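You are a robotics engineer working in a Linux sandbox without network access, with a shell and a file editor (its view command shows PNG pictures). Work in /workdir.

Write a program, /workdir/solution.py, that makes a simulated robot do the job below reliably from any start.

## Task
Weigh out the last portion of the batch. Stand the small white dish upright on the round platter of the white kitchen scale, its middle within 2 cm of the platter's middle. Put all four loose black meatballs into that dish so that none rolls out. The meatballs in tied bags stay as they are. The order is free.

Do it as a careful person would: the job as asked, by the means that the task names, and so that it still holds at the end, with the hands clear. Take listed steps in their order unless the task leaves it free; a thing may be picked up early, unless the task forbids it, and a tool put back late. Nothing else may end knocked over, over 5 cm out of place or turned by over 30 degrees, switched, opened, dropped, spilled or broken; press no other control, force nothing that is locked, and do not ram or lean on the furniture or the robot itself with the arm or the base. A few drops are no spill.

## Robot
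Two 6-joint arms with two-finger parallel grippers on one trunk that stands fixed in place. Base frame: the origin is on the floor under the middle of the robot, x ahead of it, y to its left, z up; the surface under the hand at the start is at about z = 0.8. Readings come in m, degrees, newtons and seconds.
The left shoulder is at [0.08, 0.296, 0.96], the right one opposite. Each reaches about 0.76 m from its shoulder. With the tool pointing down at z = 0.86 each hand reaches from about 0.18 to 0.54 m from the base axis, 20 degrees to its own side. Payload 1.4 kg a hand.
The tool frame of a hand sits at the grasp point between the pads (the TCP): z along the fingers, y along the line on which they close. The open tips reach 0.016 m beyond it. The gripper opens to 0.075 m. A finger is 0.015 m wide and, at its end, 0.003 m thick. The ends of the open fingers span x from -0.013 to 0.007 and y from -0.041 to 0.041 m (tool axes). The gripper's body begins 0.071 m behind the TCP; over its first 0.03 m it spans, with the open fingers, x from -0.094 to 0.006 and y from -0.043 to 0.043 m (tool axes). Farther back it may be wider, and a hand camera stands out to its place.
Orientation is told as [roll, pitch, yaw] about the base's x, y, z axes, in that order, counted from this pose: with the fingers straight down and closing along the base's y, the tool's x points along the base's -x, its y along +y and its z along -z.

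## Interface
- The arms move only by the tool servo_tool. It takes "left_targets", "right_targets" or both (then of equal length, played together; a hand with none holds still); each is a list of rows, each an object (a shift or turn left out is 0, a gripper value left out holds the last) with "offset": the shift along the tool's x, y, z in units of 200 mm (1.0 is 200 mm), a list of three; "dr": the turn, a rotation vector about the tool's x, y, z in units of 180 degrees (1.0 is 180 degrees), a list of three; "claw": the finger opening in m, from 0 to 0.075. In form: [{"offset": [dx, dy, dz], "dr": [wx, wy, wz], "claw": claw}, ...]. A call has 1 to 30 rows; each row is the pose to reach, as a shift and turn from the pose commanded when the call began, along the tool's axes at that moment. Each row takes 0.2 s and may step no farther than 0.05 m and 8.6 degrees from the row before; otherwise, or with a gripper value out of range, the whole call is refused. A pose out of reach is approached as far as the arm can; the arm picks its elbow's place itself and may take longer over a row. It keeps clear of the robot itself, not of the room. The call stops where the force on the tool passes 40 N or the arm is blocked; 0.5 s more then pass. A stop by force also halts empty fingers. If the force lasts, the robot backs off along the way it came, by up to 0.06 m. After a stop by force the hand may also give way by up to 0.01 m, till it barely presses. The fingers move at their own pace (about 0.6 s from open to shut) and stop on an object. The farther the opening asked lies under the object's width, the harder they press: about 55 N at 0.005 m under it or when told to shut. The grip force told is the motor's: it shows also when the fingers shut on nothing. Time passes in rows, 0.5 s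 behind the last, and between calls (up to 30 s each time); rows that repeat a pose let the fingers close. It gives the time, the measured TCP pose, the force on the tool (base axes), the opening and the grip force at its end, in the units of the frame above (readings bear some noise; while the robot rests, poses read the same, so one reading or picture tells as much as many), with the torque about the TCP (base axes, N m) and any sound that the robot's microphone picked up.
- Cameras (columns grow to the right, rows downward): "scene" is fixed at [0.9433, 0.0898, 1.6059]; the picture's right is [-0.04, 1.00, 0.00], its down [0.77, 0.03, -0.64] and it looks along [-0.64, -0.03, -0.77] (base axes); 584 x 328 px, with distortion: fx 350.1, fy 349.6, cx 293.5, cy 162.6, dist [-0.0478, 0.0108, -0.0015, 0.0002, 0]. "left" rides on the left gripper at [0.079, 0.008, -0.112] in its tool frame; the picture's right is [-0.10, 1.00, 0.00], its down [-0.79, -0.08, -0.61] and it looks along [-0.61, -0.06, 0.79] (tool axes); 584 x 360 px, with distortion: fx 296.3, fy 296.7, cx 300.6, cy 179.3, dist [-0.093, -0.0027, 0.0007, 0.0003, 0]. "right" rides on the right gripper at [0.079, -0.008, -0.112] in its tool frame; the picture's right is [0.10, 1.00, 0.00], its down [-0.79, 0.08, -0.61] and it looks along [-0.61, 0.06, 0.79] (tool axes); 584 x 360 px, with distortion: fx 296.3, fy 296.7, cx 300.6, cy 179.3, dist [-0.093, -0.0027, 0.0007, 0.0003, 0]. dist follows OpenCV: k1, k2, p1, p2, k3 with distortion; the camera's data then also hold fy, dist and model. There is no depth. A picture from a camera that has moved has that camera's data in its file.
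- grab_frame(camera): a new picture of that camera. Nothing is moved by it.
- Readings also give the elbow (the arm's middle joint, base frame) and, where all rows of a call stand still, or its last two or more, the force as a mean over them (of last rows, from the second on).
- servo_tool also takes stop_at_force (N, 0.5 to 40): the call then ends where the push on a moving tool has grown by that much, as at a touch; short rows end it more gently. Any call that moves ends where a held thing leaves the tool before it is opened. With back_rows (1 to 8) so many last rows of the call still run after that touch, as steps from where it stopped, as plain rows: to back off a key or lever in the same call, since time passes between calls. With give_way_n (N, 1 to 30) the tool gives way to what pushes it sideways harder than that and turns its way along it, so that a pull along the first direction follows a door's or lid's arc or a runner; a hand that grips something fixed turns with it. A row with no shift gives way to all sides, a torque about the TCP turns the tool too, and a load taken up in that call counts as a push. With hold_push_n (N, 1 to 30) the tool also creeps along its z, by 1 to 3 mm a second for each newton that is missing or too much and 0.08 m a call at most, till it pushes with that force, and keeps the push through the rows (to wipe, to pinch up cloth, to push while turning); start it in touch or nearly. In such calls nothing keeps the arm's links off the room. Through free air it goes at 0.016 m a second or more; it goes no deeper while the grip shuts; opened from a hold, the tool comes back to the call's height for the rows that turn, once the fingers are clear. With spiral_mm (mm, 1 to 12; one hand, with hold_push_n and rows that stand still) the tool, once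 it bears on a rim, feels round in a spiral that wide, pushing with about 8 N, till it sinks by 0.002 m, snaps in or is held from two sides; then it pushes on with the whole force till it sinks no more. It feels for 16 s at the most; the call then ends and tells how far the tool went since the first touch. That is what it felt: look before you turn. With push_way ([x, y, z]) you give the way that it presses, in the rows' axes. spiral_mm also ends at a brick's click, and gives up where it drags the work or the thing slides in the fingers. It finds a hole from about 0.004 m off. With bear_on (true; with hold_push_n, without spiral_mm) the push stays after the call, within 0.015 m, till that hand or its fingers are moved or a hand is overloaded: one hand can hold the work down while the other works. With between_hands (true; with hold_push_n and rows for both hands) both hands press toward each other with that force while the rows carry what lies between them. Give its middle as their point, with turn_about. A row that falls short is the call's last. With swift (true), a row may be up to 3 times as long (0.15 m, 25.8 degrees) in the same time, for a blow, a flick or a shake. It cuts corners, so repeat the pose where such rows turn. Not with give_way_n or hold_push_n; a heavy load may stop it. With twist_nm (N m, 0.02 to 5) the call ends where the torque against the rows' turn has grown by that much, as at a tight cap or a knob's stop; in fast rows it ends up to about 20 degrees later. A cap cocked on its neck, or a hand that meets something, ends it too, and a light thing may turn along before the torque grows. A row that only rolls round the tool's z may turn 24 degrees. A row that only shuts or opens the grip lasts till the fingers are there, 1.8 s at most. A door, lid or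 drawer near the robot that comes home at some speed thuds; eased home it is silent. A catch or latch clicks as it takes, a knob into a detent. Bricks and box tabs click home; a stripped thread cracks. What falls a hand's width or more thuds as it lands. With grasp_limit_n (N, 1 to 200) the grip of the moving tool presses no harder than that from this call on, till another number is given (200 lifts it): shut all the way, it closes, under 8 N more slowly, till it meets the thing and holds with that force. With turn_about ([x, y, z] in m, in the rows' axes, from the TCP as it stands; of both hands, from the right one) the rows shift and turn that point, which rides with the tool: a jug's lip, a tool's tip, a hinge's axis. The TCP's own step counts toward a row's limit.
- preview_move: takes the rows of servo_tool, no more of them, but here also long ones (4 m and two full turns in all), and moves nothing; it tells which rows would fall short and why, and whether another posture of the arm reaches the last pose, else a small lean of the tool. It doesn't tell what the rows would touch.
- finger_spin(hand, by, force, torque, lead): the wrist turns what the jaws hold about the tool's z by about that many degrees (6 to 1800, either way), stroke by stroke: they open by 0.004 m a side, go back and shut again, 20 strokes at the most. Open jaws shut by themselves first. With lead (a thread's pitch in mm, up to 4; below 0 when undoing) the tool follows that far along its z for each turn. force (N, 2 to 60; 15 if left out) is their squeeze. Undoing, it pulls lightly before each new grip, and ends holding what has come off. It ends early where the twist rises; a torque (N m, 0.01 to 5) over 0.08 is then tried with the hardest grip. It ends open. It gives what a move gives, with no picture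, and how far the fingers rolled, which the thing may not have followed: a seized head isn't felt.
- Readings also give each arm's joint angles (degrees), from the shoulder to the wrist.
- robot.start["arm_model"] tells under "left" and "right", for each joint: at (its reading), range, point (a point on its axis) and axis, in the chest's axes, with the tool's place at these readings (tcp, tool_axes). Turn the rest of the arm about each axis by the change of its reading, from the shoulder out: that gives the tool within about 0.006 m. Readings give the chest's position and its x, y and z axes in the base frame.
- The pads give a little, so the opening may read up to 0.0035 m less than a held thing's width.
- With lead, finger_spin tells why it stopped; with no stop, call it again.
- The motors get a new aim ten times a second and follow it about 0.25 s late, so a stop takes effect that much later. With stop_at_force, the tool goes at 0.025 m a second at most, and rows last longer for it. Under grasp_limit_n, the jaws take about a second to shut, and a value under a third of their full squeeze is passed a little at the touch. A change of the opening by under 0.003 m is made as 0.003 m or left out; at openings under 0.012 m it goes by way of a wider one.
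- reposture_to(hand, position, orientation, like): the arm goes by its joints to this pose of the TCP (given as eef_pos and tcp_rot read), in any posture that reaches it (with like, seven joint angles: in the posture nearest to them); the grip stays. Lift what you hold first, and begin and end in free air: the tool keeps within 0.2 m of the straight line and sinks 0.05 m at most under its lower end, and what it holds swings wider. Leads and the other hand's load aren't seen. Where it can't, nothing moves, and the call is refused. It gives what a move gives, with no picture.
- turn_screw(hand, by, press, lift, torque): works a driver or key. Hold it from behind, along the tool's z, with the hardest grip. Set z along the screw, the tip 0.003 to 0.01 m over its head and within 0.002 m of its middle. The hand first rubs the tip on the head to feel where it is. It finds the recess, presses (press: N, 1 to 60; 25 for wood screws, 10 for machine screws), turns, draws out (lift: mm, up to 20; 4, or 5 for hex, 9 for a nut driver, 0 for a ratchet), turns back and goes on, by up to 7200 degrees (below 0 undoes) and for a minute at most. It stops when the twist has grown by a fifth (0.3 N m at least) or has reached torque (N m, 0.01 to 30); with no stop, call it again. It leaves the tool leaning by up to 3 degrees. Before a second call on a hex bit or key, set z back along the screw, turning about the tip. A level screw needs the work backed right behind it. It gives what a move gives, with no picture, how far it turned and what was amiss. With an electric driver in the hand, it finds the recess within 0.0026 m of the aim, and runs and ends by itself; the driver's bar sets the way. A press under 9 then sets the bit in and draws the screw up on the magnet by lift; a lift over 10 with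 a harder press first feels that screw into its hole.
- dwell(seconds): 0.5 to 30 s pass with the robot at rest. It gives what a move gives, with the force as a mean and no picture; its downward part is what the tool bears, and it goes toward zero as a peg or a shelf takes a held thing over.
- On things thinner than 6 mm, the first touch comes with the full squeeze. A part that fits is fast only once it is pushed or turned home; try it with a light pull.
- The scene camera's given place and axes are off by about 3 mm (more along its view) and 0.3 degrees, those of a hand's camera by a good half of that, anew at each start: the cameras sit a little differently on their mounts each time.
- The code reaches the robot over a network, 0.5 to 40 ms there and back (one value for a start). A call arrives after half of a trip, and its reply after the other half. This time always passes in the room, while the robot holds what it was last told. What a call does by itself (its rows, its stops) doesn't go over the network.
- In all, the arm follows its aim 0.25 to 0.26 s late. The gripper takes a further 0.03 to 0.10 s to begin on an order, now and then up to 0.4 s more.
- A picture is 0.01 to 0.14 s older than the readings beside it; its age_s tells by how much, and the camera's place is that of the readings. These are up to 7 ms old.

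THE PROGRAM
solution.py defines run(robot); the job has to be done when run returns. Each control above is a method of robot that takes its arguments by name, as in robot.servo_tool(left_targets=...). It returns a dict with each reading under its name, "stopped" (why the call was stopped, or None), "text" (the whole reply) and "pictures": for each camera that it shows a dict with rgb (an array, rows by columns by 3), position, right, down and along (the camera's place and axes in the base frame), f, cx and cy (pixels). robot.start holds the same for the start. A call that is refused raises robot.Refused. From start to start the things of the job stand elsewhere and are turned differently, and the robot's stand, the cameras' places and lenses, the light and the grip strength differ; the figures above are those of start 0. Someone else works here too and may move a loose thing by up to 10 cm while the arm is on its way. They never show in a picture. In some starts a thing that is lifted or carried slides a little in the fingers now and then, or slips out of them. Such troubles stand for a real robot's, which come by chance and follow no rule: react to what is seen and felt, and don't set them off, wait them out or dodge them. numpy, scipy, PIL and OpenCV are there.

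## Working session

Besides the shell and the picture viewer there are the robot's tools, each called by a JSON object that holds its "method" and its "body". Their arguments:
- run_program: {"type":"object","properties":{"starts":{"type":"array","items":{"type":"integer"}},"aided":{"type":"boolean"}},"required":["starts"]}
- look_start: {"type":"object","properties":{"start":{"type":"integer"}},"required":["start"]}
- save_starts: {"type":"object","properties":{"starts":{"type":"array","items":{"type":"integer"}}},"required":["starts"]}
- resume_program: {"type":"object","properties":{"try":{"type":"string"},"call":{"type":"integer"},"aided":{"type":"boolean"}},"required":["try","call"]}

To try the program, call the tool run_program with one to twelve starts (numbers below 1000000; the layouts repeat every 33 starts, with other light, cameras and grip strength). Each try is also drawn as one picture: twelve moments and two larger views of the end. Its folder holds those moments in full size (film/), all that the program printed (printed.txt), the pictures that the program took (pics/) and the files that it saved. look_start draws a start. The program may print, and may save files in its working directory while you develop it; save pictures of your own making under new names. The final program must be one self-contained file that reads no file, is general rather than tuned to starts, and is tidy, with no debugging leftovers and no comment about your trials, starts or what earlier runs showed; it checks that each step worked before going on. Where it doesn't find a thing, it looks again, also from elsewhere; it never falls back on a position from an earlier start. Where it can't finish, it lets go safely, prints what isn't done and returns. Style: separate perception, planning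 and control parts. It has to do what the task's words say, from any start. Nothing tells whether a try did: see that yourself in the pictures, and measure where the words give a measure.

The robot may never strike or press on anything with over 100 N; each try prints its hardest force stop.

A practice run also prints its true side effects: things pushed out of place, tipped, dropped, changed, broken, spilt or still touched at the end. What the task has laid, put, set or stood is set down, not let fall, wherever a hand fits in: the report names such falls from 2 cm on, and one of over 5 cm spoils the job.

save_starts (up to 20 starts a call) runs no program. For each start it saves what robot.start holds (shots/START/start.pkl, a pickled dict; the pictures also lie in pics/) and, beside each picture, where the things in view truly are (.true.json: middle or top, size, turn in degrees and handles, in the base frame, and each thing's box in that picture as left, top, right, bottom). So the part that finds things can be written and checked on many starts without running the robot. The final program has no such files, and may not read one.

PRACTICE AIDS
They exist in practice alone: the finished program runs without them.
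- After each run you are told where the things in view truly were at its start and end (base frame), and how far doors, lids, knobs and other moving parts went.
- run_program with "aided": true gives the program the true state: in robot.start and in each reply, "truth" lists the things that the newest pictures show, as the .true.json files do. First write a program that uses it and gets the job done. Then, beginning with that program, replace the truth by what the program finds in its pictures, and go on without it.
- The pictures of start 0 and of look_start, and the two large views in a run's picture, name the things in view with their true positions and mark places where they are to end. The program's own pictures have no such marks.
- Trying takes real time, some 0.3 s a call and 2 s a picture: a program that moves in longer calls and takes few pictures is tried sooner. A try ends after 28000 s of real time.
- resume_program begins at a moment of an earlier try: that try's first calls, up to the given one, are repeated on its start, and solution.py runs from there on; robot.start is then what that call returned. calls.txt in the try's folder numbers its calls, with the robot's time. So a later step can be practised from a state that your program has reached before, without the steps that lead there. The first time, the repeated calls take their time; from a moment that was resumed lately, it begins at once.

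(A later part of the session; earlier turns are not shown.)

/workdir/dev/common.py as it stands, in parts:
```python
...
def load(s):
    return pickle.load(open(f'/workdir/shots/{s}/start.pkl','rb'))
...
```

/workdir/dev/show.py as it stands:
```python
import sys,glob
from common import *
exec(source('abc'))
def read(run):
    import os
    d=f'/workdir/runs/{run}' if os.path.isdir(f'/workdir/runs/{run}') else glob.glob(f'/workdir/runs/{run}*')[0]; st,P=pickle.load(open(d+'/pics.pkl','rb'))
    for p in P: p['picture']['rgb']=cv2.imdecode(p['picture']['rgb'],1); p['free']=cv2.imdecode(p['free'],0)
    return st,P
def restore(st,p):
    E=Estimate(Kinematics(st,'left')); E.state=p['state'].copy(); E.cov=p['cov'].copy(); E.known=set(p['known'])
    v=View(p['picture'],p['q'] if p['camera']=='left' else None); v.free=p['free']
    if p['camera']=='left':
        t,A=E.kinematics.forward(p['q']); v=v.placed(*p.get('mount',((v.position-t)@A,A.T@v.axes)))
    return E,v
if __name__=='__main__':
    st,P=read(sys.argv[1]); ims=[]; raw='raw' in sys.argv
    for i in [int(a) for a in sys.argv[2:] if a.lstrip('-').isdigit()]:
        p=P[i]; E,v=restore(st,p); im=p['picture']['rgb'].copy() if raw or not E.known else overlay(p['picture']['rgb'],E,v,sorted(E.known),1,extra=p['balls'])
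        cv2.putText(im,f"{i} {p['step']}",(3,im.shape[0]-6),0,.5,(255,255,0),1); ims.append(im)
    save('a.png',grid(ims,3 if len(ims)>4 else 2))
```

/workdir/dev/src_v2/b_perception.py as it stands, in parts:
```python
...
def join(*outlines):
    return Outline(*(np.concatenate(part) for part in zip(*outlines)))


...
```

{"method": "run_program", "body": {"starts": [23,26,27,28,29,30,31,32], "aided": true}}

```text
start 23: the program ran to its end; ended at 246 s after 184 calls; force stops 0; side effects: none; picture: runs/057_start23/film.png
truly, at the start (base frame, m): dip dish middle [0.334, 0.161, 0.815], turned 60.0 degrees; scale platter middle [0.465, -0.08, 0.834], turned -90.0 degrees; black meatball middle [0.546, 0.17, 0.814], turned -14.0 degrees; black meatball middle [0.575, 0.115, 0.814], turned -173.0 degrees; black meatball middle [0.539, 0.229, 0.814], turned 145.0 degrees; black meatball middle [0.588, 0.226, 0.815], turned -56.0 degrees; light key middle [0.349, -0.136, 0.828], slid to -0.0 (shut 0.0, open 0.001); tare key middle [0.349, -0.114, 0.828], slid to -0.0 (shut 0.0, open 0.001); power key middle [0.349, -0.092, 0.828], slid to -0.0 (shut 0.0, open 0.001); kitchen scale middle [0.43, -0.08, 0.816], turned -90.0 degrees; tied meatball bag middle [0.662, -0.267, 0.839], turned -90.0 degrees; zip bag of flour middle [0.543, -0.53, 0.828], turned -76.0 degrees; zip bag of flour middle [0.551, -0.536, 0.82], turned -83.0 degrees; zip bag of flour middle [0.559, -0.542, 0.812], turned -93.0 degrees; pack of plastic bags middle [0.669, -0.413, 0.811], turned -92.0 degrees; zip bag of flour middle [0.567, -0.546, 0.804], turned -86.0 degrees
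truly, at the end (base frame, m): dip dish middle [0.465, -0.081, 0.853], turned 123.0 degrees; scale platter middle [0.465, -0.08, 0.834], turned -90.0 degrees; black meatball middle [0.482, -0.086, 0.859], turned -39.0 degrees; black meatball middle [0.461, -0.1, 0.86], turned 154.0 degrees; black meatball middle [0.472, -0.063, 0.859], turned 61.0 degrees; black meatball middle [0.442, -0.08, 0.859], turned -70.0 degrees; light key middle [0.349, -0.136, 0.828], slid to -0.0 (shut 0.0, open 0.001); power key middle [0.349, -0.092, 0.828], slid to -0.0 (shut 0.0, open 0.001); kitchen scale middle [0.43, -0.08, 0.816], turned -90.0 degrees; tare key middle [0.349, -0.114, 0.828], slid to -0.0 (shut 0.0, open 0.001); zip bag of flour middle [0.543, -0.53, 0.828], turned -76.0 degrees; zip bag of flour middle [0.551, -0.536, 0.82], turned -83.0 degrees; zip bag of flour middle [0.559, -0.542, 0.812], turned -93.0 degrees; steel tray middle [0.659, 0.18, 0.824], turned -93.0 degrees; zip bag of flour middle [0.567, -0.546, 0.804], turned -86.0 degrees; pack of plastic bags middle [0.669, -0.413, 0.811], turned -92.0 degrees
truly, parts that move: light key slides from 0 (shut) to 1 (open) mm: -0 at the start, -0 to -0 on the way, -0 at the end; tare key slides from 0 (shut) to 1 (open) mm: -0 at the start, -0 to -0 on the way, -0 at the end; power key slides from 0 (shut) to 1 (open) mm: -0 at the start, -0 to -0 on the way, -0 at the end
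Setback: the dish is not where it was.
Done: the dish stands on the platter with all the meatballs.

start 26: the program ran to its end; ended at 236 s after 181 calls; force stops 0; side effects: none; picture: runs/057_start26/film.png
truly, at the start (base frame, m): dip dish middle [0.275, 0.204, 0.815], turned 10.0 degrees; scale platter middle [0.465, -0.03, 0.834], turned -90.0 degrees; black meatball middle [0.546, 0.22, 0.814], turned -14.0 degrees; black meatball middle [0.575, 0.165, 0.814], turned -173.0 degrees; black meatball middle [0.539, 0.279, 0.814], turned 145.0 degrees; black meatball middle [0.588, 0.276, 0.815], turned -56.0 degrees; light key middle [0.349, -0.086, 0.828], slid to -0.0 (shut 0.0, open 0.001); zip bag of flour middle [0.543, -0.48, 0.828], turned -76.0 degrees; tare key middle [0.349, -0.064, 0.828], slid to -0.0 (shut 0.0, open 0.001); zip bag of flour middle [0.551, -0.486, 0.82], turned -83.0 degrees; zip bag of flour middle [0.559, -0.492, 0.812], turned -93.0 degrees; power key middle [0.349, -0.042, 0.828], slid to -0.0 (shut 0.0, open 0.001); zip bag of flour middle [0.567, -0.496, 0.804], turned -86.0 degrees; kitchen scale middle [0.43, -0.03, 0.816], turned -90.0 degrees; tied meatball bag middle [0.662, -0.217, 0.839], turned -90.0 degrees; pack of plastic bags middle [0.669, -0.363, 0.811], turned -92.0 degrees
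truly, at the end (base frame, m): dip dish middle [0.466, -0.03, 0.853], turned 26.0 degrees; scale platter middle [0.465, -0.03, 0.834], turned -90.0 degrees; black meatball middle [0.459, -0.043, 0.859], turned -121.0 degrees; black meatball middle [0.473, -0.017, 0.859], turned 163.0 degrees; black meatball middle [0.445, -0.022, 0.86], turned 112.0 degrees; black meatball middle [0.485, -0.04, 0.859], turned -79.0 degrees; power key middle [0.349, -0.042, 0.828], slid to -0.0 (shut 0.0, open 0.001); kitchen scale middle [0.43, -0.03, 0.816], turned -90.0 degrees; tare key middle [0.349, -0.064, 0.828], slid to -0.0 (shut 0.0, open 0.001); light key middle [0.349, -0.086, 0.828], slid to -0.0 (shut 0.0, open 0.001); zip bag of flour middle [0.543, -0.48, 0.828], turned -76.0 degrees; zip bag of flour middle [0.551, -0.486, 0.82], turned -83.0 degrees; zip bag of flour middle [0.559, -0.492, 0.812], turned -93.0 degrees; steel tray middle [0.659, 0.229, 0.824], turned -93.0 degrees; zip bag of flour middle [0.567, -0.496, 0.804], turned -86.0 degrees; pack of plastic bags middle [0.669, -0.363, 0.811], turned -92.0 degrees
truly, parts that move: light key slides from 0 (shut) to 1 (open) mm: -0 at the start, -0 to -0 on the way, -0 at the end; tare key slides from 0 (shut) to 1 (open) mm: -0 at the start, -0 to -0 on the way, -0 at the end; power key slides from 0 (shut) to 1 (open) mm: -0 at the start, -0 to -0 on the way, -0 at the end
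Done: the dish stands on the platter with all the meatballs.

start 27: the program ran to its end; ended at 242 s after 176 calls; force stops 0; side effects: none; picture: runs/057_start27/film.png
truly, at the start (base frame, m): dip dish middle [0.334, 0.098, 0.815], turned -27.0 degrees; scale platter middle [0.465, -0.08, 0.834], turned -90.0 degrees; black meatball middle [0.546, 0.17, 0.814], turned -14.0 degrees; black meatball middle [0.575, 0.115, 0.814], turned -173.0 degrees; black meatball middle [0.539, 0.229, 0.814], turned 145.0 degrees; black meatball middle [0.588, 0.226, 0.815], turned -56.0 degrees; power key middle [0.349, -0.092, 0.828], slid to -0.0 (shut 0.0, open 0.001); tare key middle [0.349, -0.114, 0.828], slid to -0.0 (shut 0.0, open 0.001); light key middle [0.349, -0.136, 0.828], slid to -0.0 (shut 0.0, open 0.001); kitchen scale middle [0.43, -0.08, 0.816], turned -90.0 degrees; steel tray middle [0.659, 0.18, 0.825], turned -93.0 degrees
truly, at the end (base frame, m): dip dish middle [0.463, -0.08, 0.853], turned 29.0 degrees; scale platter middle [0.465, -0.08, 0.834], turned -90.0 degrees; black meatball middle [0.478, -0.067, 0.86], turned 66.0 degrees; black meatball middle [0.452, -0.092, 0.859], turned 135.0 degrees; black meatball middle [0.453, -0.061, 0.86], turned 125.0 degrees; black meatball middle [0.476, -0.096, 0.859], turned -131.0 degrees; power key middle [0.349, -0.092, 0.828], slid to -0.0 (shut 0.0, open 0.001); light key middle [0.349, -0.136, 0.828], slid to -0.0 (shut 0.0, open 0.001); kitchen scale middle [0.43, -0.08, 0.816], turned -90.0 degrees; tare key middle [0.349, -0.114, 0.828], slid to -0.0 (shut 0.0, open 0.001); zip bag of flour middle [0.543, -0.53, 0.828], turned -76.0 degrees; zip bag of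 flour middle [0.551, -0.536, 0.82], turned -83.0 degrees; zip bag of flour middle [0.559, -0.542, 0.812], turned -93.0 degrees; steel tray middle [0.659, 0.18, 0.824], turned -93.0 degrees; zip bag of flour middle [0.567, -0.546, 0.804], turned -86.0 degrees; pack of plastic bags middle [0.669, -0.413, 0.811], turned -92.0 degrees
truly, parts that move: power key slides from 0 (shut) to 1 (open) mm: -0 at the start, -0 to -0 on the way, -0 at the end; tare key slides from 0 (shut) to 1 (open) mm: -0 at the start, -0 to -0 on the way, -0 at the end; light key slides from 0 (shut) to 1 (open) mm: -0 at the start, -0 to -0 on the way, -0 at the end
Done: the dish stands on the platter with all the meatballs.

start 28: the program ran to its end; ended at 246 s after 191 calls; force stops 0; side effects: none; picture: runs/057_start28/film.png
truly, at the start (base frame, m): dip dish middle [0.274, 0.129, 0.815], turned -72.0 degrees; scale platter middle [0.465, -0.03, 0.834], turned -90.0 degrees; black meatball middle [0.546, 0.22, 0.814], turned -14.0 degrees; black meatball middle [0.575, 0.165, 0.814], turned -173.0 degrees; black meatball middle [0.539, 0.279, 0.814], turned 145.0 degrees; black meatball middle [0.588, 0.276, 0.815], turned -56.0 degrees; light key middle [0.349, -0.086, 0.828], slid to -0.0 (shut 0.0, open 0.001); zip bag of flour middle [0.543, -0.48, 0.828], turned -76.0 degrees; tare key middle [0.349, -0.064, 0.828], slid to -0.0 (shut 0.0, open 0.001); zip bag of flour middle [0.551, -0.486, 0.82], turned -83.0 degrees; zip bag of flour middle [0.559, -0.492, 0.812], turned -93.0 degrees; power key middle [0.349, -0.042, 0.828], slid to -0.0 (shut 0.0, open 0.001); zip bag of flour middle [0.567, -0.496, 0.804], turned -86.0 degrees;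 kitchen scale middle [0.43, -0.03, 0.816], turned -90.0 degrees; tied meatball bag middle [0.662, -0.217, 0.839], turned -90.0 degrees; pack of plastic bags middle [0.669, -0.363, 0.811], turned -92.0 degrees
truly, at the end (base frame, m): dip dish middle [0.466, -0.033, 0.853], turned -13.0 degrees; scale platter middle [0.465, -0.03, 0.834], turned -90.0 degrees; black meatball middle [0.484, -0.037, 0.859], turned -30.0 degrees; black meatball middle [0.463, -0.054, 0.859], turned 162.0 degrees; black meatball middle [0.451, -0.026, 0.859], turned 124.0 degrees; black meatball middle [0.473, -0.013, 0.86], turned -132.0 degrees; power key middle [0.349, -0.042, 0.828], slid to -0.0 (shut 0.0, open 0.001); kitchen scale middle [0.43, -0.03, 0.816], turned -90.0 degrees; tare key middle [0.349, -0.064, 0.828], slid to -0.0 (shut 0.0, open 0.001); light key middle [0.349, -0.086, 0.828], slid to -0.0 (shut 0.0, open 0.001); zip bag of flour middle [0.543, -0.48, 0.828], turned -76.0 degrees; zip bag of flour middle [0.551, -0.486, 0.82], turned -83.0 degrees; zip bag of flour middle [0.559, -0.492, 0.812], turned -93.0 degrees; zip bag of flour middle [0.567, -0.496, 0.804], turned -86.0 degrees; steel tray middle [0.659, 0.23, 0.824], turned -93.0 degrees; pack of plastic bags middle [0.669, -0.363, 0.811], turned -92.0 degrees
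truly, parts that move: light key slides from 0 (shut) to 1 (open) mm: -0 at the start, -0 to -0 on the way, -0 at the end; tare key slides from 0 (shut) to 1 (open) mm: -0 at the start, -0 to -0 on the way, -0 at the end; power key slides from 0 (shut) to 1 (open) mm: -0 at the start, -0 to -0 on the way, -0 at the end
Setback: the dish is not where it was.
Done: the dish stands on the platter with all the meatballs.

start 29: the program ran to its end; ended at 233 s after 171 calls; force stops 0; side effects: none; picture: runs/057_start29/film.png
truly, at the start (base frame, m): dip dish middle [0.346, 0.226, 0.815], turned -121.0 degrees; scale platter middle [0.465, -0.08, 0.834], turned -90.0 degrees; black meatball middle [0.546, 0.17, 0.814], turned -14.0 degrees; black meatball middle [0.575, 0.115, 0.814], turned -173.0 degrees; black meatball middle [0.539, 0.229, 0.814], turned 145.0 degrees; black meatball middle [0.588, 0.226, 0.815], turned -56.0 degrees; light key middle [0.349, -0.136, 0.828], slid to -0.0 (shut 0.0, open 0.001); tare key middle [0.349, -0.114, 0.828], slid to -0.0 (shut 0.0, open 0.001); power key middle [0.349, -0.092, 0.828], slid to -0.0 (shut 0.0, open 0.001); kitchen scale middle [0.43, -0.08, 0.816], turned -90.0 degrees; tied meatball bag middle [0.662, -0.267, 0.839], turned -90.0 degrees; zip bag of flour middle [0.543, -0.53, 0.828], turned -76.0 degrees; zip bag of flour middle [0.551, -0.536, 0.82], turned -83.0 degrees; zip bag of flour middle [0.559, -0.542, 0.812], turned -93.0 degrees; pack of plastic bags middle [0.669, -0.413, 0.811], turned -92.0 degrees; zip bag of flour middle [0.567, -0.546, 0.804], turned -86.0 degrees
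truly, at the end (base frame, m): dip dish middle [0.464, -0.083, 0.853], turned 155.0 degrees; scale platter middle [0.465, -0.08, 0.834], turned -90.0 degrees; black meatball middle [0.48, -0.072, 0.86], turned 17.0 degrees; black meatball middle [0.48, -0.096, 0.859], turned -141.0 degrees; black meatball middle [0.45, -0.069, 0.859], turned 125.0 degrees; black meatball middle [0.452, -0.1, 0.859], turned -7.0 degrees; power key middle [0.349, -0.092, 0.828], slid to -0.0 (shut 0.0, open 0.001); kitchen scale middle [0.43, -0.08, 0.816], turned -90.0 degrees; light key middle [0.349, -0.136, 0.828], slid to -0.0 (shut 0.0, open 0.001); tare key middle [0.349, -0.114, 0.828], slid to -0.0 (shut 0.0, open 0.001); zip bag of flour middle [0.543, -0.53, 0.828], turned -76.0 degrees; zip bag of flour middle [0.551, -0.536, 0.82], turned -83.0 degrees; steel tray middle [0.659, 0.18, 0.824], turned -93.0 degrees; zip bag of flour middle [0.559, -0.542, 0.812], turned -93.0 degrees; zip bag of flour middle [0.567, -0.546, 0.804], turned -86.0 degrees; pack of plastic bags middle [0.669, -0.413, 0.811], turned -92.0 degrees
truly, parts that move: light key slides from 0 (shut) to 1 (open) mm: -0 at the start, -0 to -0 on the way, -0 at the end; tare key slides from 0 (shut) to 1 (open) mm: -0 at the start, -0 to -0 on the way, -0 at the end; power key slides from 0 (shut) to 1 (open) mm: -0 at the start, -0 to -0 on the way, -0 at the end
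Done: the dish stands on the platter with all the meatballs.

start 30: the program ran to its end; ended at 243 s after 185 calls; force stops 0; side effects: none; picture: runs/057_start30/film.png
truly, at the start (base frame, m): dip dish middle [0.288, 0.158, 0.815], turned -35.0 degrees; scale platter middle [0.465, -0.03, 0.834], turned -90.0 degrees; black meatball middle [0.546, 0.22, 0.814], turned -14.0 degrees; black meatball middle [0.575, 0.165, 0.814], turned -173.0 degrees; black meatball middle [0.539, 0.279, 0.814], turned 145.0 degrees; black meatball middle [0.588, 0.276, 0.815], turned -56.0 degrees; light key middle [0.349, -0.086, 0.828], slid to -0.0 (shut 0.0, open 0.001); zip bag of flour middle [0.543, -0.48, 0.828], turned -76.0 degrees; tare key middle [0.349, -0.064, 0.828], slid to -0.0 (shut 0.0, open 0.001); zip bag of flour middle [0.551, -0.486, 0.82], turned -83.0 degrees; zip bag of flour middle [0.559, -0.492, 0.812], turned -93.0 degrees; power key middle [0.349, -0.042, 0.828], slid to -0.0 (shut 0.0, open 0.001); zip bag of flour middle [0.567, -0.496, 0.804], turned -86.0 degrees; kitchen scale middle [0.43, -0.03, 0.816], turned -90.0 degrees; tied meatball bag middle [0.662, -0.217, 0.839], turned -90.0 degrees; pack of plastic bags middle [0.669, -0.363, 0.811], turned -92.0 degrees
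truly, at the end (base frame, m): dip dish middle [0.467, -0.035, 0.853], turned -92.0 degrees; scale platter middle [0.465, -0.03, 0.834], turned -90.0 degrees; black meatball middle [0.467, -0.016, 0.859], turned 143.0 degrees; black meatball middle [0.486, -0.034, 0.859], turned -136.0 degrees; black meatball middle [0.468, -0.057, 0.859], turned 50.0 degrees; black meatball middle [0.45, -0.038, 0.859], turned -18.0 degrees; power key middle [0.349, -0.042, 0.828], slid to -0.0 (shut 0.0, open 0.001); kitchen scale middle [0.43, -0.03, 0.816], turned -90.0 degrees; tare key middle [0.349, -0.064, 0.828], slid to -0.0 (shut 0.0, open 0.001); light key middle [0.349, -0.086, 0.828], slid to -0.0 (shut 0.0, open 0.001); zip bag of flour middle [0.543, -0.48, 0.828], turned -76.0 degrees; zip bag of flour middle [0.551, -0.486, 0.82], turned -83.0 degrees; zip bag of flour middle [0.559, -0.492, 0.812], turned -93.0 degrees; zip bag of flour middle [0.567, -0.496, 0.804], turned -86.0 degrees; steel tray middle [0.659, 0.23, 0.824], turned -93.0 degrees; pack of plastic bags middle [0.669, -0.363, 0.811], turned -92.0 degrees
truly, parts that move: light key slides from 0 (shut) to 1 (open) mm: -0 at the start, -0 to -0 on the way, -0 at the end; tare key slides from 0 (shut) to 1 (open) mm: -0 at the start, -0 to -0 on the way, -0 at the end; power key slides from 0 (shut) to 1 (open) mm: -0 at the start, -0 to -0 on the way, -0 at the end
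Setback: the dish is not where it was.
Done: the dish stands on the platter with all the meatballs.

start 31: the program ran to its end; ended at 247 s after 183 calls; force stops 0; side effects: none; picture: runs/057_start31/film.png
truly, at the start (base frame, m): dip dish middle [0.38, 0.209, 0.815], turned 11.0 degrees; scale platter middle [0.465, -0.08, 0.834], turned -90.0 degrees; black meatball middle [0.546, 0.17, 0.814], turned -14.0 degrees; black meatball middle [0.575, 0.115, 0.814], turned -173.0 degrees; black meatball middle [0.539, 0.229, 0.814], turned 145.0 degrees; black meatball middle [0.588, 0.226, 0.815], turned -56.0 degrees; light key middle [0.349, -0.136, 0.828], slid to -0.0 (shut 0.0, open 0.001); tare key middle [0.349, -0.114, 0.828], slid to -0.0 (shut 0.0, open 0.001); power key middle [0.349, -0.092, 0.828], slid to -0.0 (shut 0.0, open 0.001); kitchen scale middle [0.43, -0.08, 0.816], turned -90.0 degrees; zip bag of flour middle [0.543, -0.53, 0.828], turned -76.0 degrees; tied meatball bag middle [0.662, -0.267, 0.839], turned -90.0 degrees; zip bag of flour middle [0.551, -0.536, 0.82], turned -83.0 degrees; zip bag of flour middle [0.559, -0.542, 0.812], turned -93.0 degrees; pack of plastic bags middle [0.669, -0.413, 0.811], turned -92.0 degrees; zip bag of flour middle [0.567, -0.546, 0.804], turned -86.0 degrees
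truly, at the end (base frame, m): dip dish middle [0.465, -0.08, 0.853], turned -85.0 degrees; scale platter middle [0.465, -0.08, 0.834], turned -90.0 degrees; black meatball middle [0.474, -0.062, 0.859], turned -8.0 degrees; black meatball middle [0.461, -0.1, 0.859], turned 178.0 degrees; black meatball middle [0.485, -0.088, 0.859], turned 75.0 degrees; black meatball middle [0.445, -0.08, 0.859], turned -32.0 degrees; light key middle [0.349, -0.136, 0.828], slid to -0.0 (shut 0.0, open 0.001); power key middle [0.349, -0.092, 0.828], slid to -0.0 (shut 0.0, open 0.001); kitchen scale middle [0.43, -0.08, 0.816], turned -90.0 degrees; tare key middle [0.349, -0.114, 0.828], slid to -0.0 (shut 0.0, open 0.001); zip bag of flour middle [0.543, -0.53, 0.828], turned -76.0 degrees; zip bag of flour middle [0.551, -0.536, 0.82], turned -83.0 degrees; zip bag of flour middle [0.559, -0.542, 0.812], turned -93.0 degrees; steel tray middle [0.659, 0.18, 0.824], turned -93.0 degrees; zip bag of flour middle [0.567, -0.546, 0.804], turned -86.0 degrees; pack of plastic bags middle [0.669, -0.413, 0.811], turned -92.0 degrees
truly, parts that move: light key slides from 0 (shut) to 1 (open) mm: -0 at the start, -0 to -0 on the way, -0 at the end; tare key slides from 0 (shut) to 1 (open) mm: -0 at the start, -0 to -0 on the way, -0 at the end; power key slides from 0 (shut) to 1 (open) mm: -0 at the start, -0 to -0 on the way, -0 at the end
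Done: the dish stands on the platter with all the meatballs.

start 32: the program ran to its end; ended at 248 s after 187 calls; force stops 0; side effects: meatball was pushed out of place; picture: runs/057_start32/film.png
truly, at the start (base frame, m): dip dish middle [0.344, 0.16, 0.815], turned 142.0 degrees; scale platter middle [0.465, -0.08, 0.834], turned -90.0 degrees; black meatball middle [0.546, 0.17, 0.814], turned -14.0 degrees; black meatball middle [0.575, 0.115, 0.814], turned -173.0 degrees; black meatball middle [0.539, 0.229, 0.814], turned 145.0 degrees; black meatball middle [0.588, 0.226, 0.815], turned -56.0 degrees; light key middle [0.349, -0.136, 0.828], slid to -0.0 (shut 0.0, open 0.001); tare key middle [0.349, -0.114, 0.828], slid to -0.0 (shut 0.0, open 0.001); power key middle [0.349, -0.092, 0.828], slid to -0.0 (shut 0.0, open 0.001); kitchen scale middle [0.43, -0.08, 0.816], turned -90.0 degrees; tied meatball bag middle [0.662, -0.267, 0.839], turned -90.0 degrees; zip bag of flour middle [0.543, -0.53, 0.828], turned -76.0 degrees; zip bag of flour middle [0.551, -0.536, 0.82], turned -83.0 degrees; zip bag of flour middle [0.559, -0.542, 0.812], turned -93.0 degrees; pack of plastic bags middle [0.669, -0.413, 0.811], turned -92.0 degrees; zip bag of flour middle [0.567, -0.546, 0.804], turned -86.0 degrees
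truly, at the end (base frame, m): dip dish middle [0.47, -0.085, 0.853], turned 56.0 degrees; scale platter middle [0.465, -0.08, 0.834], turned -90.0 degrees; black meatball middle [0.481, -0.067, 0.86], turned 38.0 degrees; black meatball middle [0.463, -0.105, 0.858], turned 133.0 degrees; black meatball middle [0.486, -0.092, 0.859], turned -59.0 degrees; black meatball middle [0.455, -0.078, 0.859], turned -24.0 degrees; power key middle [0.349, -0.092, 0.828], slid to -0.0 (shut 0.0, open 0.001); kitchen scale middle [0.43, -0.08, 0.816], turned -90.0 degrees; light key middle [0.349, -0.136, 0.828], slid to -0.0 (shut 0.0, open 0.001); tare key middle [0.349, -0.114, 0.828], slid to -0.0 (shut 0.0, open 0.001); zip bag of flour middle [0.543, -0.53, 0.828], turned -76.0 degrees; zip bag of flour middle [0.551, -0.536, 0.82], turned -83.0 degrees; steel tray middle [0.659, 0.18, 0.824], turned -93.0 degrees; zip bag of flour middle [0.559, -0.542, 0.812], turned -93.0 degrees; zip bag of flour middle [0.567, -0.546, 0.804], turned -86.0 degrees; pack of plastic bags middle [0.669, -0.413, 0.811], turned -92.0 degrees
truly, parts that move: light key slides from 0 (shut) to 1 (open) mm: -0 at the start, -0 to -0 on the way, -0 at the end; tare key slides from 0 (shut) to 1 (open) mm: -0 at the start, -0 to -0 on the way, -0 at the end; power key slides from 0 (shut) to 1 (open) mm: -0 at the start, -0 to -0 on the way, -0 at the end
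Setback: the ball is not where it was.
Done: the dish stands on the platter with all the meatballs.
```

```bash
cd /workdir/runs; for s in 23 28 30 32; do echo == $s; grep -B3 "SETBACK" 057_start$s/dbg.txt | cut -c1-170 | sed 's/ sag.*//'; done; for s in 23 26 27 28 29 30 31 32; do echo $s $(grep -A1 PINCHED 057_start$s/dbg.txt | grep -o "open [0-9.]* sq [0-9.]*" | cut -c8-) "|" $(grep -c TEXT 057_start$s/dbg.txt); done; grep PINCHED 057_start23/dbg.txt
```

```text
== 23
  10.7   move left [341.4 213.6 891.1] miss [-0.6 -0.6 -2.7] F [2.8, -1.4, 1.7] open 0.0284 sq 0.1
  10.7 LOOK #2 left arm [-0.2 -0.8 -0.1] 0.2deg  d0.07 s0.88 / s0.88 MISSED {'dish'}
  10.7 LOOK #3 scene arm [ 0.  -0.5  0.1] 0.0deg  d0.11 s0.79 t0.76 / s0.79 t0.76 MISSED {'dish'}
  10.7 SETBACK the dish is not where it was < move_dish take_dish reach_for confirm
== 28
  14.1   move left [284.5 179.6 858.4] miss [-2.6  1.4 -3. ] F [0.5, 0.6, 1.0] open 0.0284 sq 0.1
  14.1 LOOK #3 left arm [0.8 0.5 0.5] 0.4deg  d0.07 s0.89 / s0.88 MISSED {'dish'}
  14.1 LOOK #4 scene arm [ 0.2  0.  -0. ] 0.0deg  s0.75 t0.81 
  14.1 SETBACK the dish is not where it was < move_dish take_dish reach_for confirm
== 30
  14.4   move left [266.8 135.9 857.7] miss [-1.8 -0.5 -2.7] F [-0.1, 0.0, 0.9] open 0.0281 sq 0.0
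  14.4 LOOK #4 left arm [-0.1 -0.4  0.3] 0.2deg  d0.19 t0.50 / t0.52 MISSED {'dish'}
  14.4 LOOK #5 scene arm [-0. -0.  0.] 0.0deg  d0.02 s0.76 t0.88 / s0.76 t0.89 MISSED {'dish'}
  14.4 SETBACK the dish is not where it was < move_dish take_dish reach_for confirm
== 32
 146.6   move left [532.1 177.3 842.3] miss [ 1.4 -0.8  2.1] F [-10.5, 2.4, 0.0] open 0.0445 sq 0.1
 146.6 LOOK #21 left arm [ 1.3 -2.6 -1.5] 0.8deg  b0.10 t0.54 / t0.54 MISSED {'ball'}
 146.6 LOOK #22 scene arm [ 0.  0. -0.] 0.0deg d[-2.0, 2.3, 0.0] d0.86 s0.75 t0.71 
 146.6 SETBACK the ball is not where it was < move_ball take_ball reach_for confirm
23 0226 sq 2.0 0270 sq 0.8 0242 sq 1.4 0232 sq 0.8 | 0
26 0252 sq 1.1 0245 sq 1.1 0271 sq 0.8 0235 sq 1.2 | 0
27 0244 sq 2.3 0244 sq 1.5 0281 sq 0.4 0233 sq 1.0 | 0
28 0241 sq 1.9 0258 sq 2.1 0241 sq 1.1 0238 sq 1.2 | 0
29 0268 sq 1.3 0232 sq 1.2 0241 sq 0.9 0234 sq 1.1 | 0
30 0238 sq 0.9 0277 sq 1.1 0239 sq 0.9 0234 sq 1.4 | 0
31 0230 sq 1.0 0227 sq 1.7 0281 sq 1.1 0227 sq 1.6 | 0
32 0234 sq 1.1 0255 sq 1.9 0216 sq 2.6 0242 sq 0.4 | 0
  76.9   PINCHED True 0.0226 dq [-0.1  0.2  0.3 -0.4  0.   0. ]
 123.7   PINCHED True 0.0270 dq [ 0.   0.1  0.6 -0.5  0.3  0. ]
 167.7   PINCHED True 0.0242 dq [ 0.1  0.4 -0.8  0.6  0.2  0.4]
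 224.8   PINCHED True 0.0232 dq [ 0.   0.   0.9 -0.9  0.2  0. ]
```

```bash
cd /workdir/dev; python3 - <<'P'
from show import *
for s,ii in ((23,(0,2,3)),(28,(0,2,3,4)),(30,(0,3,4,5)),(32,(18,19,20,21,22,23))):
    st,P=read(f'057_start{s}')
    n='dip dish' if s!=32 else 'black meatball'
    for i in ii: print(s,i,P[i]['camera'],[np.round(np.array(t['middle'])*1e3).astype(int).tolist() for t in P[i]['truth'].get(n,[]) if s!=32 or t['middle'][2]<.84])
P
sed -n '/ 2[0-9][0-9].[0-9] == take_ball/,$p' ../runs/057_start32/dbg.txt | sed 's/ sag.*//' | grep -v "settled\|claw" | cut -c1-150 | tail -n 26; sed -n '/== take_ball/,/PINCH/p' ../runs/057_start23/dbg.txt | grep "claw\|settled\|PINCH" | cut -c8-60 | tr -d '\n' | sed 's/  */ /g; s/claw 0.0[0-9]* -> 0.0//g; s/grip //g; s/settled 0.0/s/g; s/PINCHED/\n/g' | cut -c1-400; python3 show.py 057_start32 20 21
```

```text
 207.7   move left [524.5 176.2 877.3] miss [-1.5 -0.4 -2.7] F [-9.3, 2.5, -4.7] open 0.0439 sq 0.1
 209.7   move left [538.1 172.7 843. ] miss [ 2.8 -1.5 -0.9] F [2.3, -0.3, 2.6] open 0.0439 sq 0.1
 209.7 LOOK #33 left arm [-0.8 -0.4 -2.6] 1.3deg b[-0.2, 0.2, -0.3] b1.00 t0.85 
 211.3   move left [538.7 174.3 826.4] miss [-1.8  0.8 -2.4] F [-8.4, 1.3, 0.7] open 0.0439 sq 0.0
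 212.4   move left [541.9 172.6 822.3] miss [-0.8 -0.3  2.1] F [-10.4, 2.5, -0.8] open 0.0439 sq 0.0
 212.4   LANDED [-0.9 -0.3  2. ] ang 1.4 F [-10.4, 2.5, -0.8]
 223.1   PINCHED True 0.0242 dq [-0.1  0.1  0.  -0.5 -0.1  0.1]
 225.1   move left [540.1 173.1 865.2] miss [ -3.7   0.5 -11.3] F [9.4, -3.0, 0.4] open 0.0242 sq 0.4
 227.1 == serve_ball call 171
 227.1   spot [-18.5   7.8  29.9] held [-0.6  0.  10. ]
 227.1   plan serve_ball at [466.3 -81.2 839. ] off [-22.6   9.9  38.8] tilt 24 lean 0 open 33 room 4.3 q [44. 58. 42. 62. 97. 14.]
 231.9   move left [437.9 -56.9 932. ] miss [ 1.6 -1.4  2.3] F [-0.4, 1.1, -1.5] open 0.0242 sq 0.7
 233.9 LOOK #34 left arm [-1.2  2.2 -2.2] 0.7deg d[1.8, -2.1, 0.1] d0.96 t0.60 
 236.3   move left [446.  -63.2 896.2] miss [-1.2  0.7 -0.8] F [-1.0, -0.3, 1.4] open 0.0242 sq 0.9
 236.3 LOOK #35 left arm [-1.2 -0.7  0.1] 0.4deg d[-0.4, 0.4, 0.0] d0.97 s0.83 t0.65 
 237.7   move left [449.9 -64.3 882.3] miss [-1.   0.1 -1.7] F [-0.7, 0.4, 0.8] open 0.0242 sq 0.5
 238.9   move left [452.7 -66.  874.1] miss [-0.2 -0.5 -1.2] F [-2.6, 2.0, 0.2] open 0.0242 sq 0.6
 238.9   LANDED [-0.2 -0.6 -1.4] ang 0.9 F [-2.6, 2.0, 0.2]
 244.2   move left [442.6 -58.9 920. ] miss [-0.4  1.4  1. ] F [3.8, -3.8, 1.2] open 0.0330 sq 0.0
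 244.2 == survey call 183
 247.0   move left [ 353.   159.7 1023.8] miss [-0.6 -0.3  1.2] F [-3.3, 0.3, -2.4] open 0.0330 sq 0.1
 247.9 LOOK #36 scene arm [ 0. -0. -0.] 0.0deg d[-0.0, -0.4, -0.0] d0.97 s0.75 t0.72 
 247.9 LOOK #37 left arm [ 2.  -1.   3.1] 0.4deg  f0.92 / s0.85 t0.87 
 247.9   balls tray []
 247.9   in dish [[-6, 4], [-2, -22], [16, 18], [18, -8]]
 247.9 real 430 s, cpu 30 s
 438 0.0 338 0.0 308 0.0 278 0.2 s278 0.0 s278 0.1 318 0.1 288 0.1 260 0.5 s260 0.5 s260 0.2 310 0.1 280 0.2 252 0.0 292 0.0 262 0.5 226 2.1 s226 1.8 s226 2.6 
 True 0.0226 dq [-0.1 0.2 0.3 -0.4 0. 0 436 0.0 336 0.1 308 0.1 278 0.8 s278 0.1 s278 1.5 328 0.0 298 0.1 270 1.1 s270 1.6 s270 0.8 
 True 0.0270 dq [ 0. 0.1 0.6 -0.5 0.3 0 440 0.1 340 0.1 310 0.0 280 0.0 320 0.0 290 0.1 260 0.1 300 0.0 270 0.1 242 1.3 s242 0.9 s242 0.7 
 True 0.0242 dq [ 0.1 0.4 -0.8 0.6 0.2 0 436 0.1 336 0.1 306 0.2 276 0.1 316 0.1 286 0.0 256 0.6 s256 0.1 s256 0.0 296 0.2 266 0.6 238 0.8 s238 0.1 s238 1.1 288 0.0 258 0.2 230 0.9 s232 1.5 s232 0.8 
 True 0.0232 dq [ 0. 0. 0.9 -0.9 0.2 0Traceback (most recent call last):
  File "<stdin>", line 5, in <module>
KeyError: 'middle'
```

View /workdir/view/a.png

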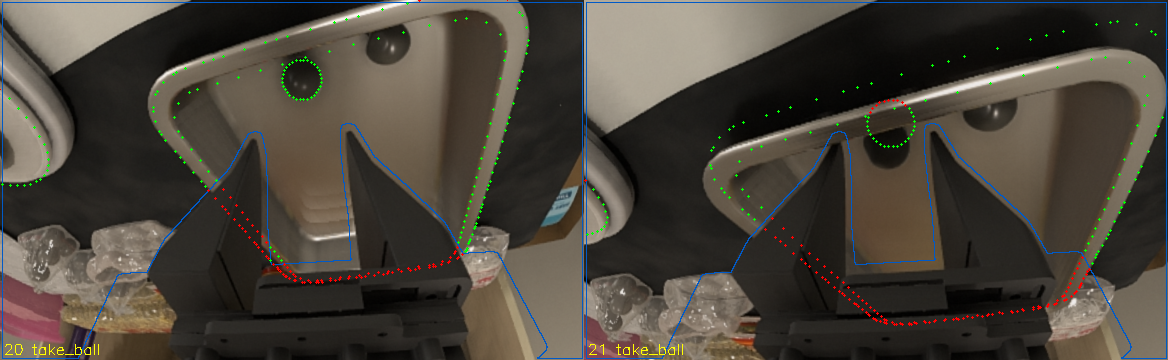

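```bash
cd /workdir/dev; python3 - <<'P'
from show import *
def pos(t): return np.round(np.array(t.get('middle',t.get('top')))*1e3).astype(int).tolist()
for s,ii in ((23,(0,2,3)),(28,(0,2,3,4)),(30,(0,3,4,5))):
    st,P=read(f'057_start{s}')
    print(s,[(i,[pos(t) for t in P[i]['truth'].get('dip dish',[])]) for i in ii])
st,P=read('057_start32'); last=None
for i,p in enumerate(P):
    if p['camera']=='scene':
        print(i,p['step'],[pos(t) for t in p['truth'].get('black meatball',[])],[pos(t) for t in p['truth'].get('dip dish',[])],[pos(t) for t in p['truth'].get('steel tray',[])])
print({k:len(v) for k,v in P[0]['truth'].items()}); print(P[0]['truth']['black meatball'][0])
P
sed -n '/ 1[34][0-9].[0-9] == take_ball/,/ 15[0-9].[0-9] == take_ball/p' ../runs/057_start32/dbg.txt | grep -v "settled\|claw" | cut -c1-175 | head -n 16
```

```text
 139.0 == take_ball call 99
 139.0   plan take_ball at [543.3 170.6 814.5] off [-3.7  1.   8.4] tilt 12 lean 0 open 44 room 7.9 q [15. 65. 40. 67. 90. -1.]
 143.3   move left [531.  177.3 888.1] miss [ 0.  -0.1  3.5] F [3.8, -1.7, 2.6] open 0.0445 sq 0.0 sag [-0.  -0.2  1.2 -0.9 -0.1 -0. ]
 143.3 LOOK #20 left arm [ 3.8 -3.   8.7] 1.0deg b[-3.9, -0.3, -0.2] b1.00 t0.56 
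 143.3   plan take_ball at [539.4 170.3 814.3] off [-3.7  1.   8.4] tilt 12 lean 0 open 44 room 7.6 q [15. 63. 47. 64. 90. -2.]
 144.7   move left [519.8 181.2 867.3] miss [-3.4  1.1 -8.5] F [-2.5, -0.2, -2.8] open 0.0445 sq 0.0 sag [-0.   0.4 -2.2  1.2 -0.1  0.1]
 146.6   move left [532.1 177.3 842.3] miss [ 1.4 -0.8  2.1] F [-10.5, 2.4, 0.0] open 0.0445 sq 0.1 sag [-0.1  0.1 -0.5  0.3 -0.2  0. ]
 146.6 LOOK #21 left arm [ 1.3 -2.6 -1.5] 0.8deg  b0.10 t0.54 / t0.54 MISSED {'ball'}
 146.6 LOOK #22 scene arm [ 0.  0. -0.] 0.0deg d[-2.0, 2.3, 0.0] d0.86 s0.75 t0.71 
 146.6 SETBACK the ball is not where it was < move_ball take_ball reach_for confirm
 146.6 == recover call 106
 149.3   move left [530.6 177.3 891.7] miss [-1.3 -0.1 -0.4] F [3.0, -0.8, -1.6] open 0.0445 sq 0.1 sag [-0.1  0.  -0.1 -0.2 -0.1  0.2]
 149.3 == survey call 107
 151.9   move left [ 345.5  169.2 1012.9] miss [-2.3  1.1 -1. ] F [-1.5, 2.0, -3.8] open 0.0445 sq 0.0 sag [-0.   0.  -0.3 -0.3 -0.1 -0.1]
 152.8 LOOK #23 scene arm [ 0. -0.  0.] 0.0deg d[-0.2, -0.0, 0.0] d0.89 s0.75 t0.72 
 152.8 LOOK #24 left arm [-2.   5.2 -3.1] 0.6deg  f0.83 / s0.85 t0.87 Traceback (most recent call last):
  File "<stdin>", line 5, in <module>
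  File "<stdin>", line 2, in pos
TypeError: unsupported operand type(s) for *: 'NoneType' and 'float'
```

```bash
cd /workdir/dev; python3 - <<'P'
from show import *
def pos(t):
    k=[k for k in t if 'middle' in k or 'top' in k][0]
    return np.round(np.array(t[k])*1e3).astype(int).tolist()
for s,ii in ((23,(0,2,3)),(28,(0,2,3,4)),(30,(0,3,4,5))):
    st,P=read(f'057_start{s}')
    print(s,[(i,[pos(t) for t in P[i]['truth'].get('dip dish',[])]) for i in ii])
st,P=read('057_start32'); last=None
for i,p in enumerate(P):
    if p['camera']=='scene':
        print(i,p['step'],[pos(t) for t in p['truth'].get('black meatball',[])],[pos(t) for t in p['truth'].get('dip dish',[])],[pos(t) for t in p['truth'].get('steel tray',[])])
print({k:len(v) for k,v in P[0]['truth'].items()}); print(P[0]['truth']['black meatball'][0])
P
```

```text
23 [(0, [[800, 830]]), (2, [[800, 830]]), (3, [[800, 830]])]
28 [(0, [[800, 830]]), (2, [[800, 830]]), (3, [[800, 830]]), (4, [[800, 830]])]
30 [(0, [[800, 830]]), (3, [[800, 830]]), (4, [[800, 830]]), (5, [[800, 830]])]
0 survey [[801, 828], [801, 827], [801, 827], [801, 828]] [[800, 830]] [[800, 849]]
6 survey [[801, 828], [801, 827], [801, 827], [801, 828]] [[838, 868]] [[800, 849]]
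12 survey [[801, 828], [801, 827], [801, 827], [839, 878]] [[838, 868]] [[800, 849]]
18 survey [[801, 828], [840, 877], [801, 827], [839, 878]] [[838, 868]] [[800, 848]]
22 take_ball [[801, 828], [840, 877], [801, 827], [839, 878]] [[838, 868]] [[800, 848]]
23 survey [[801, 828], [840, 877], [801, 827], [839, 878]] [[838, 868]] [[800, 848]]
29 survey [[844, 876], [840, 877], [839, 878], [801, 828]] [[838, 868]] [[800, 848]]
32 take_ball [[844, 876], [840, 877], [839, 878], [801, 828]] [[838, 868]] [[800, 848]]
36 survey [[844, 876], [840, 877], [839, 878], [846, 872]] [[838, 868]] [[800, 848]]
{'dip dish': 1, 'scale platter': 1, 'black meatball': 4, 'power key': 1, 'kitchen scale': 1, 'tare key': 1, 'light key': 1, 'zip bag of flour': 4, 'steel tray': 1, 'pack of plastic bags': 1}
{'name': 'black meatball', 'centre': [0.546, 0.17, 0.814], 'size': [0.029, 0.026, 0.026], 'yaw': -14.0, 'tilt': 0, 'foot_top_z': [0.801, 0.828]}
```

```bash
cd /workdir/dev; python3 - <<'P'
from show import *
def pos(t): return np.round(np.array(t['centre'])*1e3).astype(int).tolist()
for s,ii in ((23,(0,2,3)),(28,(0,2,3,4)),(30,(0,3,4,5))):
    st,P=read(f'057_start{s}')
    print(s,[(i,[pos(t)[:2] for t in P[i]['truth'].get('dip dish',[])]) for i in ii])
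st,P=read('057_start32'); last=None
for i,p in enumerate(P):
    if p['camera']=='scene':
        print(i,p['step'],[pos(t) for t in p['truth'].get('black meatball',[])],[pos(t) for t in p['truth'].get('dip dish',[])],[pos(t) for t in p['truth'].get('steel tray',[])])
P
ls ../runs/057_start32; python3 - <<'P'
import cv2
im=cv2.imread('/workdir/runs/057_start32/film.png'); print(im.shape); h=im.shape[0]; cv2.imwrite('/workdir/view/a.png',im[int(h*.58):])
P
```

```text
23 [(0, [[334, 161]]), (2, [[331, 104]]), (3, [[330, 75]])]
28 [(0, [[274, 129]]), (2, [[274, 129]]), (3, [[325, 111]]), (4, [[325, 111]])]
30 [(0, [[288, 158]]), (3, [[288, 158]]), (4, [[325, 206]]), (5, [[325, 206]])]
0 survey [[546, 170, 814], [575, 115, 814], [539, 229, 814], [588, 226, 815]] [[344, 160, 815]] [[659, 180, 825]]
6 survey [[546, 170, 814], [575, 115, 814], [539, 229, 814], [588, 226, 815]] [[468, -83, 853]] [[659, 180, 825]]
12 survey [[546, 170, 814], [574, 115, 814], [539, 229, 814], [483, -91, 859]] [[469, -83, 853]] [[659, 180, 824]]
18 survey [[546, 170, 814], [461, -103, 858], [538, 229, 814], [484, -91, 859]] [[469, -83, 853]] [[659, 180, 824]]
22 take_ball [[546, 170, 814], [461, -103, 858], [538, 229, 814], [484, -91, 859]] [[469, -83, 853]] [[659, 180, 824]]
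23 survey [[546, 170, 814], [461, -103, 858], [538, 229, 814], [484, -91, 859]] [[469, -83, 853]] [[659, 180, 824]]
29 survey [[477, -67, 860], [461, -103, 858], [484, -91, 859], [546, 170, 814]] [[469, -83, 853]] [[659, 180, 824]]
32 take_ball [[477, -67, 860], [461, -103, 858], [484, -91, 859], [546, 170, 814]] [[469, -83, 853]] [[659, 180, 824]]
36 survey [[481, -67, 860], [463, -105, 858], [486, -92, 859], [455, -78, 859]] [[470, -85, 853]] [[659, 180, 824]]
calls.txt
dbg.txt
film
film.png
pics
pics.pkl
printed.txt
solution.py
(1000, 1280, 3)
```

View /workdir/view/a.png

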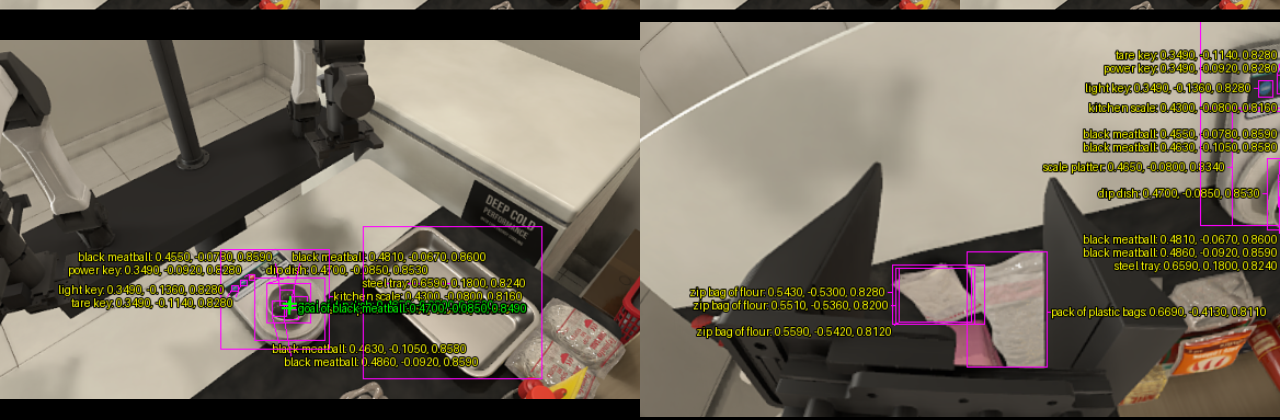

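```bash
cd /workdir/dev; cat > t_end.py <<'P'
import glob,pickle,sys,numpy as np
for pat in sys.argv[1:]:
  for d in sorted(glob.glob(f'/workdir/runs/{pat}*')):
    try: st,P=pickle.load(open(d+'/pics.pkl','rb'))
    except Exception: continue
    T=[p['truth'] for p in P if p['camera']=='scene' and len(p['truth'].get('black meatball',[]))==4]
    if not T or 'dip dish' not in T[-1]: continue
    T=T[-1]; c=np.array(T['dip dish'][0]['centre'])
    print(d.split('/')[-1].replace('start',''),'dish t%d'%T['dip dish'][0]['tilt'],' '.join('r%.0f z%.0f t%d f%.0f|'%(np.hypot(*(np.array(b['centre'])-c)[:2])*1e3,(b['centre'][2]-c[2])*1e3,b['tilt'],(b['foot_top_z'][0]-.838)*1e3) for b in T['black meatball']))
P
python3 t_end.py 010 057 052; cat ../runs/057_start32/printed.txt; tail -n 3 ../runs/057_start32/calls.txt | cut -c1-200
```

```text
010_0 dish t0 r16 z6 t39 f1| r20 z6 t42 f1| r21 z5 t55 f-3| r22 z6 t2 f8|
010_12 dish t0 r19 z7 t9 f6| r21 z7 t27 f3| r14 z6 t0 f8| r22 z6 t1 f8|
010_25 dish t0 r21 z6 t0 f8| r21 z6 t45 f-1| r22 z7 t34 f2| r19 z6 t0 f8|
010_3 dish t0 r19 z7 t42 f-1| r19 z6 t0 f8| r17 z6 t43 f-1| r22 z6 t0 f8|
010_7 dish t0 r21 z5 t50 f-2| r17 z6 t45 f-1| r22 z6 t0 f8| r17 z6 t40 f0|
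010_8 dish t0 r16 z6 t0 f8| r17 z6 t0 f8| r22 z7 t22 f3| r22 z6 t48 f0|
057_23 dish t0 r18 z6 t38 f1| r19 z7 t40 f1| r19 z6 t4 f7| r23 z6 t56 f-1|
057_26 dish t0 r15 z6 t39 f1| r15 z6 t49 f-2| r22 z7 t27 f2| r21 z6 t0 f8|
057_27 dish t0 r20 z7 t40 f1| r16 z6 t39 f0| r21 z7 t28 f3| r21 z6 t0 f8|
057_28 dish t0 r18 z6 t37 f2| r21 z6 t1 f8| r17 z6 t0 f8| r21 z7 t20 f3|
057_29 dish t0 r19 z7 t32 f0| r21 z6 t0 f8| r20 z6 t46 f-2| r21 z6 t0 f8|
057_30 dish t0 r19 z6 t106 f1| r19 z6 t40 f1| r22 z6 t0 f8| r17 z6 t0 f8|
057_31 dish t0 r20 z6 t63 f1| r20 z6 t46 f-1| r22 z6 t46 f1| r20 z6 t0 f8|
057_32 dish t0 r21 z7 t13 f6| r21 z5 t49 f2| r17 z6 t46 f1| r17 z6 t0 f8|
052_16 dish t0 r17 z7 t17 f5| r21 z6 t0 f8| r18 z6 t1 f8| r19 z6 t5 f7|
052_23 dish t0 r18 z6 t40 f0| r20 z6 t33 f2| r16 z6 t0 f8| r21 z6 t0 f8|
052_24 dish t0 r16 z6 t0 f8| r22 z6 t1 f8| r19 z6 t0 f8| r22 z7 t8 f6|
Setback: the ball is not where it was.
Done: the dish stands on the platter with all the meatballs.
185 247.9 s servo_tool
186 247.9 s grab_frame
187 248.0 s grab_frame
```

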